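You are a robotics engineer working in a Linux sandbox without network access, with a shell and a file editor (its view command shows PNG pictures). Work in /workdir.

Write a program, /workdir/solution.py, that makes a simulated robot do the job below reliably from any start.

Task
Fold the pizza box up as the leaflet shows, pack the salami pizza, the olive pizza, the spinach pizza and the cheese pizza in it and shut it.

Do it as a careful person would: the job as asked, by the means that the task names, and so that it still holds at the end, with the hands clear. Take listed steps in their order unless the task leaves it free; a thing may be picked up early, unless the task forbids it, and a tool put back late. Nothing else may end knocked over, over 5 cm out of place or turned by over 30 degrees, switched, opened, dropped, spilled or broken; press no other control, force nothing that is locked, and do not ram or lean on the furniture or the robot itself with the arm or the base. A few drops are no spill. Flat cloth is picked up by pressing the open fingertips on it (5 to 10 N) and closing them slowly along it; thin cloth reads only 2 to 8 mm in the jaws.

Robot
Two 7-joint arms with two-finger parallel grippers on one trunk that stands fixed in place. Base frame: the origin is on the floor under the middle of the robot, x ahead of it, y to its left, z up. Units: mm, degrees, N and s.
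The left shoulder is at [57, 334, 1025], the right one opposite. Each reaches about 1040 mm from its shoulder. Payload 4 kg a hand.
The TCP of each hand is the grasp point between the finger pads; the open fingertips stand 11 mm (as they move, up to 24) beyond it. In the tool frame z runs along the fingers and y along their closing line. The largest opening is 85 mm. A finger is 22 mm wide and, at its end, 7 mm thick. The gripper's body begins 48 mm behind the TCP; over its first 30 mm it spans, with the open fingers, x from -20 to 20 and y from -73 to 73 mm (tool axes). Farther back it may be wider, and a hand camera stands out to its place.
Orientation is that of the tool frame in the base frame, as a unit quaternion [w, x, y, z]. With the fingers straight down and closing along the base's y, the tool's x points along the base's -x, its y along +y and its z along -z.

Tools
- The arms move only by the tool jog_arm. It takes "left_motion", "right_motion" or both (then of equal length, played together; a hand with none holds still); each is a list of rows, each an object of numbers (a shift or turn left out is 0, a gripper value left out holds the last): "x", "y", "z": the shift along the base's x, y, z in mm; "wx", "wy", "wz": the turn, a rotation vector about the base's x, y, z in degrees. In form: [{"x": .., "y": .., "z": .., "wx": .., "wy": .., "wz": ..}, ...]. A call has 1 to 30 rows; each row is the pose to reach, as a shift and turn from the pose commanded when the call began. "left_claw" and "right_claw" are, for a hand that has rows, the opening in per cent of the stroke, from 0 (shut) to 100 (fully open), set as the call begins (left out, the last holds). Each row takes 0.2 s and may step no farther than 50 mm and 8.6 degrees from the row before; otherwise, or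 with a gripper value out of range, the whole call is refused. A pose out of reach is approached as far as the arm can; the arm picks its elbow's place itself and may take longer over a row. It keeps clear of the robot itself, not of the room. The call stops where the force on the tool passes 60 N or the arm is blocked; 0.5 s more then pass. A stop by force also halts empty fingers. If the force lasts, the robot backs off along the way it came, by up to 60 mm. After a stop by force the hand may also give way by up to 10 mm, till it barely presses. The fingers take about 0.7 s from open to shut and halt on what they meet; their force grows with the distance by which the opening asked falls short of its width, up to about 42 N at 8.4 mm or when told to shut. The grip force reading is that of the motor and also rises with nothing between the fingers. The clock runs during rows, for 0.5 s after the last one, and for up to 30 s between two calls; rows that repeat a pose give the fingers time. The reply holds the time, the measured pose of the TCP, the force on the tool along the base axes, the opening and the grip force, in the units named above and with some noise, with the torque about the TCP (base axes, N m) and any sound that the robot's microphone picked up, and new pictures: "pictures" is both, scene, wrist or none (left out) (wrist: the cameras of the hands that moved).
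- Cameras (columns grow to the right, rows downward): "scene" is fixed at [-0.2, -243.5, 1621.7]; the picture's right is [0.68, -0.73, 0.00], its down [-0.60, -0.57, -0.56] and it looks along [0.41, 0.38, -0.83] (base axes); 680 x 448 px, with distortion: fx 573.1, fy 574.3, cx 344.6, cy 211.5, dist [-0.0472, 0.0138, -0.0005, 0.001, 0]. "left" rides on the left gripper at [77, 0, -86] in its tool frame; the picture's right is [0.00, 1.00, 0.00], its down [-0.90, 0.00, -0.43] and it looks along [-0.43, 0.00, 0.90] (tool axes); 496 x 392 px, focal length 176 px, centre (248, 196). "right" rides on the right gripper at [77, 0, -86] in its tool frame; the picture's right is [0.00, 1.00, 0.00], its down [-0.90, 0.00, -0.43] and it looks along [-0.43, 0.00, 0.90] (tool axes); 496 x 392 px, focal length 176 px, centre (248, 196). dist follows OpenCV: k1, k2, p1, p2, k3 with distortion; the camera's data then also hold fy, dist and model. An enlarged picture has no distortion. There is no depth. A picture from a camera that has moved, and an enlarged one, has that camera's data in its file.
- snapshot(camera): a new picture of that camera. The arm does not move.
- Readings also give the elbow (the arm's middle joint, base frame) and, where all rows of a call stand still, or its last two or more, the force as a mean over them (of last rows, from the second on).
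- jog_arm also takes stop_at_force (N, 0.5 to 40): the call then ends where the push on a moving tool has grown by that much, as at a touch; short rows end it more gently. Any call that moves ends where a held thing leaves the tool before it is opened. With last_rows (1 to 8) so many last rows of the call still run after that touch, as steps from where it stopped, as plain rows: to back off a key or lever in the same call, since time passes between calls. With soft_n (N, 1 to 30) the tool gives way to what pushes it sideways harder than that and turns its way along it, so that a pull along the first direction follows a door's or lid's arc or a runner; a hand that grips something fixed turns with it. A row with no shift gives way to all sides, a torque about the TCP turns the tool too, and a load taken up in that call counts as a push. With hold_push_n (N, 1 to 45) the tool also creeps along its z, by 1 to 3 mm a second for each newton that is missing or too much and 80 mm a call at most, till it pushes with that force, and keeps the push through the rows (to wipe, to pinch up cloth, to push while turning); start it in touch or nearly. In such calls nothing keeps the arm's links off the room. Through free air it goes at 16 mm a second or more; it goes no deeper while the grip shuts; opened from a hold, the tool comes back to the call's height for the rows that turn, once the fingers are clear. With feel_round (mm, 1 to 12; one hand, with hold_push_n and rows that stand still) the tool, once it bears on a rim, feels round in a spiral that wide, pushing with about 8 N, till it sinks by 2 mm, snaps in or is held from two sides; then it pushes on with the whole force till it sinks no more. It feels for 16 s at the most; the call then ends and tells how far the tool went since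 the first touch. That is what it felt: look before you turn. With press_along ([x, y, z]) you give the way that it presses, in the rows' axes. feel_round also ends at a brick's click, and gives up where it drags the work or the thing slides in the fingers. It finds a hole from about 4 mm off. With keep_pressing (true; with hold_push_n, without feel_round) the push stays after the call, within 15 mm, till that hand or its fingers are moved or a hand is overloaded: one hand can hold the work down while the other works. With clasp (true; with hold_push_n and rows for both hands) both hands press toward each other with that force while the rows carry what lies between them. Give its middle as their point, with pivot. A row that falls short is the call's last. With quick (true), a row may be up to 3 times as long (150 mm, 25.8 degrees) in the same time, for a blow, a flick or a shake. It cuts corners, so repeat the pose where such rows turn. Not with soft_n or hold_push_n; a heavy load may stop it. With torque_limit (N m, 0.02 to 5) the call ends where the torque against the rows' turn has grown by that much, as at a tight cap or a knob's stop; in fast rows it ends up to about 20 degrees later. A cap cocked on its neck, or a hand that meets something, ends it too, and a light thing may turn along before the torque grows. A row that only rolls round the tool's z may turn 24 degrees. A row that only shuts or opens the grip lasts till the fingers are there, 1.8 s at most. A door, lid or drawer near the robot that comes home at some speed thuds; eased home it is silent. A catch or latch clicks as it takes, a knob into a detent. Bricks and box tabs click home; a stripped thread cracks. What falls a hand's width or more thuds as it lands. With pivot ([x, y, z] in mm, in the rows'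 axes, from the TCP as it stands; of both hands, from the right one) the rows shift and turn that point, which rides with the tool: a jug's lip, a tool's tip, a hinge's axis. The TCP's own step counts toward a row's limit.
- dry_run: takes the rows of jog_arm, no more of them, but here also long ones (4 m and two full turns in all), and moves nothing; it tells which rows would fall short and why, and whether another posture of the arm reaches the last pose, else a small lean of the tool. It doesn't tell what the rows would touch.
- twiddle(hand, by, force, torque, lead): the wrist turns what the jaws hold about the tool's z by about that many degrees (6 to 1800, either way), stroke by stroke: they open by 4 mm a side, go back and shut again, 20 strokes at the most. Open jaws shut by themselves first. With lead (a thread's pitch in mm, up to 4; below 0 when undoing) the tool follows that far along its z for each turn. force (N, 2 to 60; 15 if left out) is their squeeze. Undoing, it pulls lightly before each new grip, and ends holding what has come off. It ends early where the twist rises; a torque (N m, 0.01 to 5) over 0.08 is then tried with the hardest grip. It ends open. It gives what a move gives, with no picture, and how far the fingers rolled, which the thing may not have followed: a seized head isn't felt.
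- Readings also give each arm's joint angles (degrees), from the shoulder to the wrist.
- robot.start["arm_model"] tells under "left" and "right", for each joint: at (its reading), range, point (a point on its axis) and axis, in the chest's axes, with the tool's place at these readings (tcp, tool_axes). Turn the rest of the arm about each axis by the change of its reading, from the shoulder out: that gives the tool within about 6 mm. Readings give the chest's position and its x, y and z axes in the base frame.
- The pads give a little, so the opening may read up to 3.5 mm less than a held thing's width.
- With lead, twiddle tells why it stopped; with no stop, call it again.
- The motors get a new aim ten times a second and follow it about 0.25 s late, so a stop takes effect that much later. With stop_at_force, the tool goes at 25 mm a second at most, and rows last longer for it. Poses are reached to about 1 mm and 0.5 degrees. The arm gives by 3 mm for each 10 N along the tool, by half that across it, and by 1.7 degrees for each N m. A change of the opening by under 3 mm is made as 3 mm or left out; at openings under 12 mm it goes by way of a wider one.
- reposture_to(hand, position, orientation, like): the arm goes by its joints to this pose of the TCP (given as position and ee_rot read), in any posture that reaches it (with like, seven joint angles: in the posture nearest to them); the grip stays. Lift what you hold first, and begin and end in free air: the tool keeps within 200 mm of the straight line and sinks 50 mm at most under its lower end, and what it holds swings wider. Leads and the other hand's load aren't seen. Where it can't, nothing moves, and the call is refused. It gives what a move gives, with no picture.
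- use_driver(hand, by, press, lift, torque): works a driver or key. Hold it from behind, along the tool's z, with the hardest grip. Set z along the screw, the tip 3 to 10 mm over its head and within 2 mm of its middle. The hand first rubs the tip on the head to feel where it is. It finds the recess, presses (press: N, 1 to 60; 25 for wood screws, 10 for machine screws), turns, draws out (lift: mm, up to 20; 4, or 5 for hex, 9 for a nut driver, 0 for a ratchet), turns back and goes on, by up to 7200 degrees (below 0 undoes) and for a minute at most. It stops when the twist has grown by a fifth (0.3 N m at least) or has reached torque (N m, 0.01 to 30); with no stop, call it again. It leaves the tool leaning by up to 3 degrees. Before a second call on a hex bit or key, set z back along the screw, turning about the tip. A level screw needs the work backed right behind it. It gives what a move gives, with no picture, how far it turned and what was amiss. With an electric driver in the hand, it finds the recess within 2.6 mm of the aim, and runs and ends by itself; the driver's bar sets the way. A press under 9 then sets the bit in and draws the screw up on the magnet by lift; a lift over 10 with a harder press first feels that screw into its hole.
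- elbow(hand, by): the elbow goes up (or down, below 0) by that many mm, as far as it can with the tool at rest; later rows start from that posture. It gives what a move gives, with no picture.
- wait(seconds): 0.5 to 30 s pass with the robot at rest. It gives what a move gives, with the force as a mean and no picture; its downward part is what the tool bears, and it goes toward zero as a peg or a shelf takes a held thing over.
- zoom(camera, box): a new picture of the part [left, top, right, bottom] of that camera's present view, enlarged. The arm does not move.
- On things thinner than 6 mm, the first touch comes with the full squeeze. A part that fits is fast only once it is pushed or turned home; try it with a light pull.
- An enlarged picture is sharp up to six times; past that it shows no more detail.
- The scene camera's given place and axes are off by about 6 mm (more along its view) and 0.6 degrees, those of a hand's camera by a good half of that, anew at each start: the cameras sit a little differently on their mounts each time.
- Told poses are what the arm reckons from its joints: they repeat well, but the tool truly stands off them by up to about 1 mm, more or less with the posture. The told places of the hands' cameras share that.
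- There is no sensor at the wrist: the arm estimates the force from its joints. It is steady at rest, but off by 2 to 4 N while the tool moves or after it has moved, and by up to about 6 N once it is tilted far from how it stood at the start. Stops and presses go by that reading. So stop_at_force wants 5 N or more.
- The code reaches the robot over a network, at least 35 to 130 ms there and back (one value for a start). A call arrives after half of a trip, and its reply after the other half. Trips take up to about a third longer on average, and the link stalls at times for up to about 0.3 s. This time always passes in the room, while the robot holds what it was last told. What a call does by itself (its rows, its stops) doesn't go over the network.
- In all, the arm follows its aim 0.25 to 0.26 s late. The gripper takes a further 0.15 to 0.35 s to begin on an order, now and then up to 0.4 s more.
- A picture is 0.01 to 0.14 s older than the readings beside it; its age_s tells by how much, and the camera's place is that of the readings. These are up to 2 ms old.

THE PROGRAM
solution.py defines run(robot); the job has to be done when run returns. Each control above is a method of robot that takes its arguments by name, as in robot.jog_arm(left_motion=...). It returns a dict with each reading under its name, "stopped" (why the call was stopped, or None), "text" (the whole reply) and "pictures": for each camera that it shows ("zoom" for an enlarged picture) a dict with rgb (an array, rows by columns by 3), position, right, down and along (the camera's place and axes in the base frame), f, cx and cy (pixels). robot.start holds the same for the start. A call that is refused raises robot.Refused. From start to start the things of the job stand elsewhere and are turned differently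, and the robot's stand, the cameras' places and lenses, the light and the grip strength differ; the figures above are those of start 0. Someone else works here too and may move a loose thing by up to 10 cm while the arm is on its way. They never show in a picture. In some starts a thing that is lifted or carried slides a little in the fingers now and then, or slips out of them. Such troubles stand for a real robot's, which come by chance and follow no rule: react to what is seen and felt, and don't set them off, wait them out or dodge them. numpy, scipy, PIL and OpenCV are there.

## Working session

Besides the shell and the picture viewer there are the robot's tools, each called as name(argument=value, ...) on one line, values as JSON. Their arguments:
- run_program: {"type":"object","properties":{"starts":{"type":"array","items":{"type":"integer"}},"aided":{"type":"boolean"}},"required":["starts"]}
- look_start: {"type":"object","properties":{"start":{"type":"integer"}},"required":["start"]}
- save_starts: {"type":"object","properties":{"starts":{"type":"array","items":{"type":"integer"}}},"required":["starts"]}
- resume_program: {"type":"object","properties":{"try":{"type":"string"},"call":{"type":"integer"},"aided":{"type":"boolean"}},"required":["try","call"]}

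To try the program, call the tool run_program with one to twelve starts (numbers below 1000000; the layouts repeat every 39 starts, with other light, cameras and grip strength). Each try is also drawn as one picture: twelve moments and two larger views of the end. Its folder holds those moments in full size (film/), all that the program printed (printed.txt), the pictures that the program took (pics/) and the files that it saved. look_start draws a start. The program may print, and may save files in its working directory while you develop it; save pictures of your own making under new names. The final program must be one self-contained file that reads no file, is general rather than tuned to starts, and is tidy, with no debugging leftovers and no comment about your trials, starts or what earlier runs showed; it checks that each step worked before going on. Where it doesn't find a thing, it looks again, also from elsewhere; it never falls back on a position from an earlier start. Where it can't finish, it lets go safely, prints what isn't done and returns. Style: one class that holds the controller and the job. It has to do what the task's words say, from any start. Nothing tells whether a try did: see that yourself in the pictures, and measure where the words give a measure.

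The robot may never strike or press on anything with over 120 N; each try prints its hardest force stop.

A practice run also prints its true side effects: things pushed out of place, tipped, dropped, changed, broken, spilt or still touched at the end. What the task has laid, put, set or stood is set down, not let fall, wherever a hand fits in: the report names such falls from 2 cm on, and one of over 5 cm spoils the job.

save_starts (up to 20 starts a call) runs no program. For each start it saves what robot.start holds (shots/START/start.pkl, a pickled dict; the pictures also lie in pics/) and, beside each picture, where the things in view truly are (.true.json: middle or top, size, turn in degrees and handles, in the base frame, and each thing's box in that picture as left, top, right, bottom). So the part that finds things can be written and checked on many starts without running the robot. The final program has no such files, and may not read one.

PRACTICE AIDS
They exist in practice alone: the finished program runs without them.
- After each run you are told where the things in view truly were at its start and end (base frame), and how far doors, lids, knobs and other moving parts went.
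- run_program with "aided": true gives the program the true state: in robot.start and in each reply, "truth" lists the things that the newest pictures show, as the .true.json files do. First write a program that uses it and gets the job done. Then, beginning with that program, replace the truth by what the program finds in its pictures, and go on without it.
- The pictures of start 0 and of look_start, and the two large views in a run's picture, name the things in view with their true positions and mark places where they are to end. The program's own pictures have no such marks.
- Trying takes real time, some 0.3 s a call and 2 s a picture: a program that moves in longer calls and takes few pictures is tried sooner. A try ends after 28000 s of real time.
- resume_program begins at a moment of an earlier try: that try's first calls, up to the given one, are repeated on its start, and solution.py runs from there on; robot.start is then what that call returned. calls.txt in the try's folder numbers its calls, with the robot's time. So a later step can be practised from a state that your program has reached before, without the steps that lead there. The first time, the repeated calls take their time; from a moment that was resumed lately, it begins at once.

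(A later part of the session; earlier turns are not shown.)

```bash
cd /workdir && grep -n "def " solution.py | sed -n 1,200p; head -5 runs/067_start2029/calls.txt | cut -c1-300
```

```text
84:    def __init__(self, robot):
102:    def direction(angle):
106:    def orientation(stance):
111:    def shortening(opening):
115:    def tcp(self, stance):
118:    def stance(self, hand):
128:    def arm_spheres(self):
145:    def turn(self):
149:    def at(self, u, v, w, yaw, lean=(0, 0)):
154:    def in_box(self, point):
157:    def by_corner(self, stance, opening, offset=0.0, toward=(1, 0)):
164:    def reaches(self, hand, stance):
169:    def least_lean(self, hand, lean, *places):
176:    def rows(self, start, way, step):
188:    def move_both(self, ways, openings=None, step=40, **options):
225:    def move(self, hand, *way, opening=None, **options):
229:    def shift(self, hand, *offsets, **options):
234:    def press(self, hand, force, way=(0, 0, -1), rows=6, **options):
239:    def wait(self, seconds):
243:    def listen(self):
247:    def take_postures(self):
261:    def settle(self, *hands):
267:    def look(self, *hands):
274:    def make_view(self, hand, picture):
302:    def project(view, points, estimate):
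311:    def sample(image, pixels):
316:    def placements(estimate):
330:    def trace_rims():
344:    def rim_points(self, estimate, chosen=slice(None), step=0.0):
349:    def draw(self, view, estimate, scale=1):
360:    def contour(self, view, estimate):
375:    def find_edges(self, view, estimate, reach):
396:    def fit(self, views, estimate, spread, reaches=(9, 5, 3, 3)):
406:            def misses(trial):
425:    def search(self, views, estimate, span, turn):
443:    def probes(self, view, estimate):
459:    def spread(self, pose=(20, 20, 0, 6), mounts=False):
467:    def find_blank(self):
483:    def calibrate(self, views, table=None):
494:    def survey(self):
510:    def resting(self, hand, spot, w=CARD, lean=30):
514:    def hover(self):
519:    def touch_down(self):
529:    def lift_off(self):
532:    def free_table(self, views, xs, ys):
543:    def choose_place(self, views):
559:    def misplaced(self, distance, angle):
562:    def place_box(self, touching=False):
575:    def slide(self, x, y):
596:    def angle(self, name):
599:    def shaped(self, angles):
605:    def expect(self, angles):
609:    def likeliest_angle(self, views, estimate, name):
618:    def track(self, views, estimate, worked):
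633:    def locate(self, hand, *worked, also=None, shapes=()):
657:    def holds(self, hand, spot):
661:    def hold(self, hand, spot, other, against=(0, 0), force=42, lean=30):
682:    def let_go(self):
690:    def lift_edge(self, hand, crease, out, length, yaw, lean, start, to, force):
694:        def pad(distance, w):
710:    def bend_over(self, hand, crease, out, length, yaw, lean, to, force, dwell):
714:        def tip(distance, w):
733:    def fold(self, name, hand, along, lean, spot, to, least, rest, force=0, dwell=0):
764:    def tuck_ear(self, name, hand, lean, spot):
770:        def jaws(inner, v, opening, w=16):
795:    def lift_front(self, spot):
812:    def roll_front(self):
818:        def finger(v, w, offset, lean=0):
821:        def behind(wall, bend):
843:    def latch_front(self):
867:    def fold_front(self):
880:    def on_lid(wall, crease, along, inward):
885:    def raise_lid(self):
888:        def on_wing(wall, inward=16):
891:        def behind(wall):
922:    def outside(points, size, radius=0.0):
928:    def apart(one, other):
932:    def grid(reach, step):
936:    def axes(self, yaw):
941:    def rectify(self, view, image, pose, points):
946:    def pizza_pattern(self, points):
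952:    def fit_pizza(self, views, *guesses):
958:        def contrast(pose):
972:    def topping(self, view, pose):
990:    def sightings(self, view, middle, reach, tilts):
1006:    def find_pizzas(self, views, middle, reach):
1021:    def confirm(self, view, pose):
1027:    def note(self, poses):
1031:    def see_pizzas(self, place):
1051:    def over(self, place, w, yaw, lean=0):
1055:    def lean_over(self, place, yaw, lean=0, heights=(5, CARRY)):
1062:    def inside(self, pose):
1065:    def slot(self, number):
1069:    def seek(self, name):
1086:    def finger_room(self, pose, endwise, own):
1094:    def descend(self, *way, slack=3):
1098:    def pick(self, pose, look):
1133:    def release(self):
1139:    def carrying(self, place, yaw):
1143:    def lift(self, yaw):
1148:    def lower(self, floor):
1154:    def set_aside(self):
1168:    def grips(self):
1176:    def in_hand(self):
1187:    def set_in_box(self):
1190:        def above(v):
1215:    def in_slot(self):
1221:    def pack(self, name):
1239:    def shut_lid(self):
1246:        def front(v, w):
1249:        def back(place, finger, lean):
1253:        def pushing(wall, crease, along, lean):
1256:        def ajar(angle):
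1259:        def tuck(*stations):
1287:    def lid_is_down(self):
1295:    def shut(self):
1305:    def place_blank(self):
1310:    def place_tray(self):
1316:    def tuck_near_back_ear(self):
1324:    def steps(self):
1345:    def draw_back(self):
1362:    def attempt(self, name, step):
1375:    def run(self):
1385:def run(robot):
1 2.0 s jog_arm
2 3.9 s jog_arm
3 6.0 s reposture_to
4 7.4 s reposture_to
5 8.4 s wait
```

```bash
cd /workdir && sed -n 1066,1238p solution.py; sed -n '/^447 /,/^492 /p' runs/067_start2029/calls.txt | cut -c1-200
```

```text
        """The pose that a pizza is to have in the box."""
        return self.at(*SLOTS[number], CARD + CHEESE_HEIGHT, -90)

    def seek(self, name):
        """Looks for a pizza that is not yet packed: on the board, by the box, in it, and farther off.

        Where all pizzas show but none is told as that one, it takes the one that lies most in the way.
        """
        board, loose, self.pizzas = np.add(self.board, (45, -95)), [], []
        for place in (board, self.at(0, -135, 0, 0), self.at(0, 0, 0, 0),
                      board + (-70, -40), board + (100, 0), board + (20, -110)):
            for found, pose in self.see_pizzas(place):
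                if all(np.linalg.norm((pose - self.slot(i))[:3] * (1, 1, 2)) > 20 for i in range(self.packed)):
                    if found == name:
                        return pose
                    loose.append(pose)
        if not loose or len(self.pizzas) < len(PIZZAS):
            raise RuntimeError("the %s pizza was not found" % name)
        return max(loose, key=lambda pose: pose[Z] + 20 * self.inside(pose))

    def finger_room(self, pose, endwise, own):
        """The gap to the walls and to all pizzas but the own when the fingers pass a pose's sides, or its ends."""
        pad = self.grid(0.5, 0.1).reshape(-1, 2) * (22, 8) + (0, PIZZA[1 - endwise] / 2 + 4)
        points = pose[:2] + np.r_[pad, -pad, [[0, 0]]] @ self.axes(pose[YAW] + 90 * endwise)
        walls = np.abs(self.outside((points - self.estimate[:2]) @ self.turn()[:2, :2], np.array([183, 186]))) - 7
        return min([walls.min()] + [self.outside((points - other[:2]) @ self.axes(other[YAW]).T, PIZZA).min()
                                    for other in self.pizzas if self.apart(own, other) > 30])

    def descend(self, *way, slack=3):
        """Takes the right hand down gently. Tells whether nothing was in its way."""
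        return not self.move("right", *way, step=4, stop_at_force=6) or self.aim["right"][Z] < way[-1][Z] + slack

    def pick(self, pose, look):
        """Grips a pizza lightly, by its ends if its sides are hemmed in or aslant. Tells whether it did.

        With look it gives up where a look from close by does not show things as they were.
        """
        slopes = np.abs(self.axes(pose[YAW]) @ pose[4:])
        rooms = [self.finger_room(pose, endwise, pose) for endwise in (0, 1)]
        endwise = int(slopes[1] > slopes[0] if slopes.max() > ASLANT else rooms[0] < min(rooms[1], 6))
        yaw = (pose[YAW] - 90 * endwise + 135) % 180 - 135
        lean, width = self.lean_over(pose, yaw), PIZZA[1 - endwise]
        top = pose[Z] - self.estimate[Z]
        self.move("right", self.over(pose, max(CARRY, top + 40), yaw, lean),
                  opening=width + np.clip(rooms[endwise], 6, 14))
        for close in (False, True):
            if close and not self.descend(self.over(pose, top + 10, yaw, lean)):
                return False
            if look:
                view = self.look("right")[0]
                self.note([other for _, other in self.find_pizzas([view], pose, 110)])
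                pose = self.confirm(view, pose)
                if pose is None or self.finger_room(pose, endwise, pose) < min(rooms[endwise], 6) - 3:
                    return False
        yaw += (pose[YAW] - 90 * endwise - yaw + 90) % 180 - 90
        middle = pose[:3] + self.orientation(pose).apply([0, 0, CHEESE_HEIGHT - THICKNESS / 2])
        w, floor = middle[Z] - self.estimate[Z], CARD if self.inside(pose) else BOARD
        tips = max(w - 3.5, floor + 1.5 + THICKNESS * (w > floor + 14))
        grasp = self.over(middle, tips - self.shortening(width), yaw, lean)
        if not self.descend(grasp + (0, 0, top + 10 - tips, 0, 0, 0), grasp):
            return False
        self.move("right", *[grasp] * 4, opening=width - SQUEEZE)
        self.load = {"pose": pose, "grasp": grasp, "width": width, "lean": lean,
                     "ready": not endwise and slopes.max() < ASLANT,
                     "hang": grasp[Z] - middle[Z] + (THICKNESS + PIZZA @ np.sin(np.radians(slopes))) / 2}
        return True

    def release(self):
        """Opens the right hand just enough, and takes it up."""
        width, self.load = self.load["width"], None
        self.move("right", *[self.aim["right"]] * 3, opening=width + 7)
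        self.shift("right", (0, 0, 25), (0, 0, CARRY))

    def carrying(self, place, yaw):
        """The stance in which the held pizza clears the walls over a place."""
        return self.over(place, CARRY + self.load["hang"], yaw, self.lean_over(place, yaw, self.load["lean"]))

    def lift(self, yaw):
        """Lifts the held pizza and turns the hand over the place where it lay."""
        grasp = self.load["grasp"]
        self.move("right", grasp + (0, 0, 10, 0, 0, 0), self.carrying(grasp, grasp[YAW]), self.carrying(grasp, yaw))

    def lower(self, floor):
        """Lowers the held pizza gently onto a level. Tells whether nothing was in its way."""
        low = self.aim["right"].copy()
        low[Z] = floor + self.load["hang"]
        return self.descend(low, low, slack=14)

    def set_aside(self):
        """Lays the held pizza flat at a place where the fingers fit beside it."""
        pose, grasp = self.load["pose"], self.load["grasp"]
        places = [spot for spot in self.spots if self.apart(spot, pose) > 60]
        if not (places and pose[4:].any()):
            places += [pose + (*shift, 0, 0, 0, 0) for shift in self.grid(16, 4.0).reshape(-1, 2)]
        place = max(places, key=lambda place: min(self.finger_room(place, 0, pose), 12)
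                    + min(self.finger_room(place, 1, pose), 6) - min(self.apart(place, pose) / 10, 3))
        yaw = (grasp[YAW] + place[YAW] - pose[YAW] + 135) % 180 - 135
        self.lift(yaw)
        self.move("right", self.carrying(place, yaw), self.carrying(place, yaw))
        if self.in_hand() is not None:
            self.lower(place[Z] - CHEESE_HEIGHT)

    def grips(self):
        """Whether the right fingers press on something. The grip is so light that it takes several readings."""
        forces = []
        for _ in range(3):
            self.wait(0.5)
            forces.append(self.reply["right_grip_force"])
        return np.mean(forces) > 0.3

    def in_hand(self):
        """Where the held pizza's middle is from the fingertips, or None if the hand has lost it."""
        pose, grasp, view = self.load["pose"], self.load["grasp"], self.look("right")[0]
        aim = self.aim["right"]
        turn = self.orientation(aim) * self.orientation(grasp).inv()
        expected = np.r_[aim[:3] + turn.apply(pose[:3] - grasp[:3]), pose[YAW] + aim[YAW] - grasp[YAW], 0, 0]
        seen = self.confirm(view, expected)
        if seen is None and self.grips():
            seen = next((pose for _, pose in self.find_pizzas([view], expected, 20)), expected)
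        return None if seen is None else seen[:2] - aim[:2]

    def set_in_box(self):
        """Carries the held pizza squarely over the front wall and sets it down. Tells whether it got there."""

        def above(v):
            return self.carrying(self.at(SLOTS[self.packed][0], v, 0, 0), self.estimate[YAW] - 90)

        v = SLOTS[self.packed][1]
        self.lift(self.estimate[YAW] - 90)
        if self.in_hand() is None:
            return False
        self.move("right", above(self.in_box(self.aim["right"])[1]), above(v))
        for again in range(3):
            if again or v > 0 or self.confirm(self.look("right")[0], self.slot(self.packed - 2)) is None:
                self.move("right", above(abs(v)))
                self.locate("right")
                self.move("right", above(v))
            offset = self.in_hand()
            if offset is None:
                return False
            high = self.aim["right"] - (*offset, 0, 0, 0, 0)
            self.move("right", high, high - (0, 0, CARRY - CARD - 24, 0, 0, 0), step=20)
            if self.in_hand() is None:
                return False
            if self.lower(self.estimate[Z] + CARD):
                return True
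            self.move("right", high, step=20)
        raise RuntimeError("the pizza found no room in the box")

    def in_slot(self):
        """Looks whether a pizza lies at the next place in the box."""
        self.move("right", self.at(0, 0, 150, -90, (0, self.least_lean("right", 0, (0, 0, 150)))), opening=0)
        view, slot = self.locate("right"), self.slot(self.packed)
        return self.confirm(view, slot) is not None or bool(self.find_pizzas([view], slot, 12))

    def pack(self, name):
        """Brings a pizza into the box. One that slipped from the hand is taken up again and set down."""
        missed = None
        for _ in range(8):
            pose = self.seek(name)
            if not self.pick(pose, look=missed is None or self.apart(pose, missed) > 4):
                missed = pose
                continue
            missed = None
            set_down = self.set_in_box() if self.load["ready"] else self.set_aside()
            self.release()
            if set_down and self.in_slot():
                self.packed += 1
                return
        raise RuntimeError("the %s pizza could not be packed" % name)

    # ---------------------------------------------------------------- shutting the box

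447 712.5 s snapshot
448 713.3 s jog_arm
449 714.4 s wait
450 714.4 s snapshot
451 715.8 s jog_arm
452 716.9 s wait
453 717.0 s snapshot
454 719.0 s jog_arm
455 720.5 s jog_arm
456 721.7 s jog_arm
457 723.3 s jog_arm
458 724.4 s wait
459 724.5 s snapshot
460 725.3 s jog_arm
461 727.7 s jog_arm
462 728.8 s wait
463 728.8 s snapshot
464 730.2 s jog_arm
465 731.2 s wait
466 731.3 s snapshot
467 737.8 s jog_arm
468 738.9 s wait
469 738.9 s snapshot
470 741.3 s jog_arm
471 742.4 s wait
472 742.5 s snapshot
473 744.5 s jog_arm
474 746.2 s jog_arm
475 749.6 s jog_arm
476 750.7 s wait
477 750.7 s snapshot
478 753.5 s jog_arm
479 754.6 s wait
480 754.6 s snapshot
481 755.7 s wait
482 755.8 s snapshot
483 757.0 s jog_arm
484 758.1 s wait
485 758.1 s snapshot
486 760.3 s jog_arm
487 761.9 s jog_arm
488 763.0 s jog_arm
489 764.9 s jog_arm
490 766.0 s wait
491 766.1 s snapshot
492 767.0 s jog_arm
```

```bash
cd /workdir && python3 - <<'E'
from PIL import Image, ImageDraw
sets={'2029':[454,461,465,468,472,476,479,482,485,490],'2033':[433,439,444,447,450,454,457,460,464,469]}
W,H=397,314
im=Image.new('RGB',(W*5,H*4))
r=0
for s,ns in sets.items():
    for i,n in enumerate(ns):
        p=Image.open(f'runs/067_start{s}/pics/{n:03d}_right.png').convert('RGB').resize((W,H))
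        ImageDraw.Draw(p).text((4,4),f'{s} {n}',fill=(255,0,0))
        im.paste(p,((i%5)*W,(r+i//5)*H))
    r+=2
im.save('tmp/mont59.png')
E
```

```text
(no output)
```

View /workdir/tmp/mont59.png

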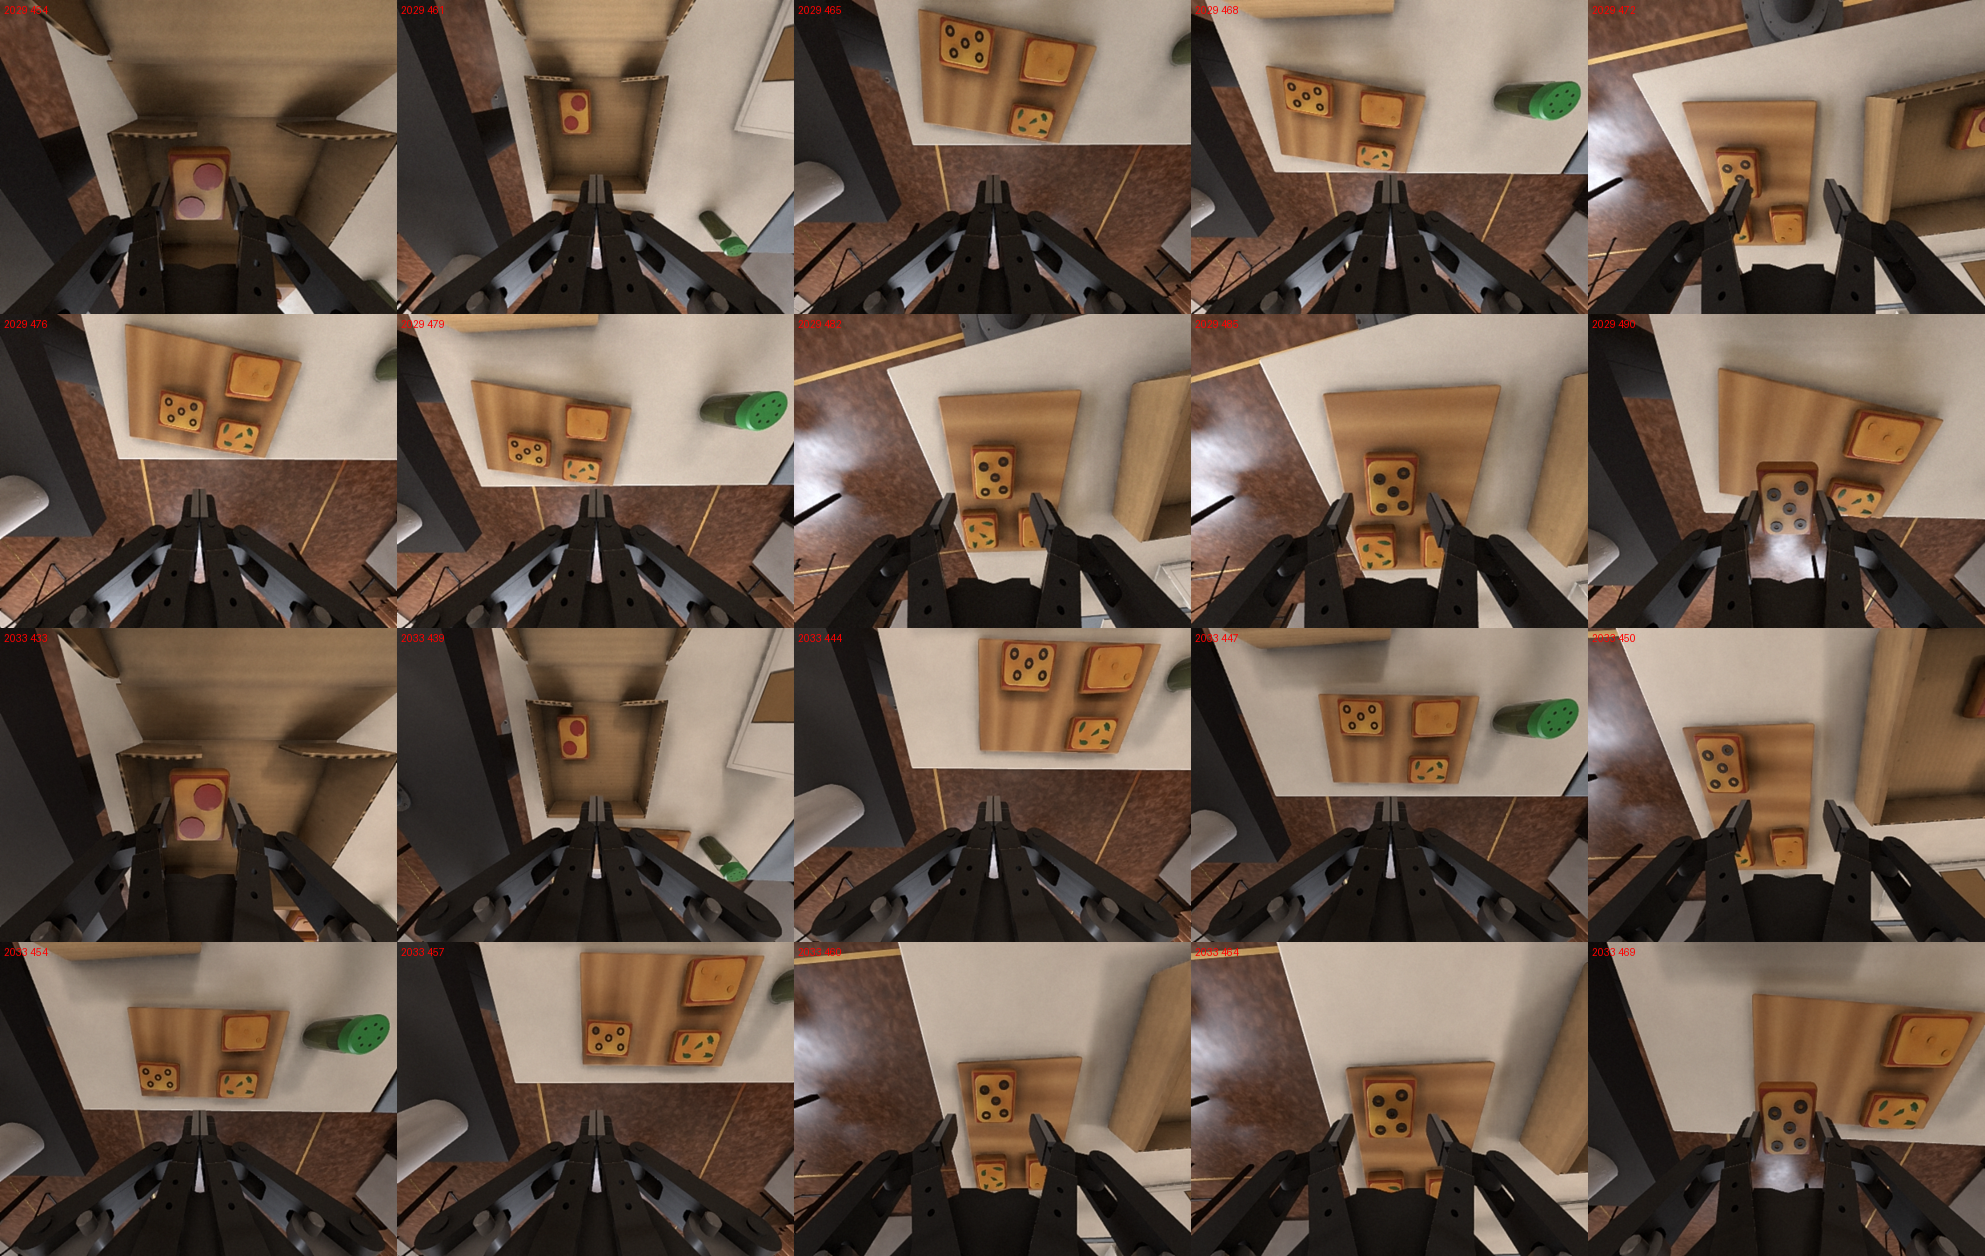

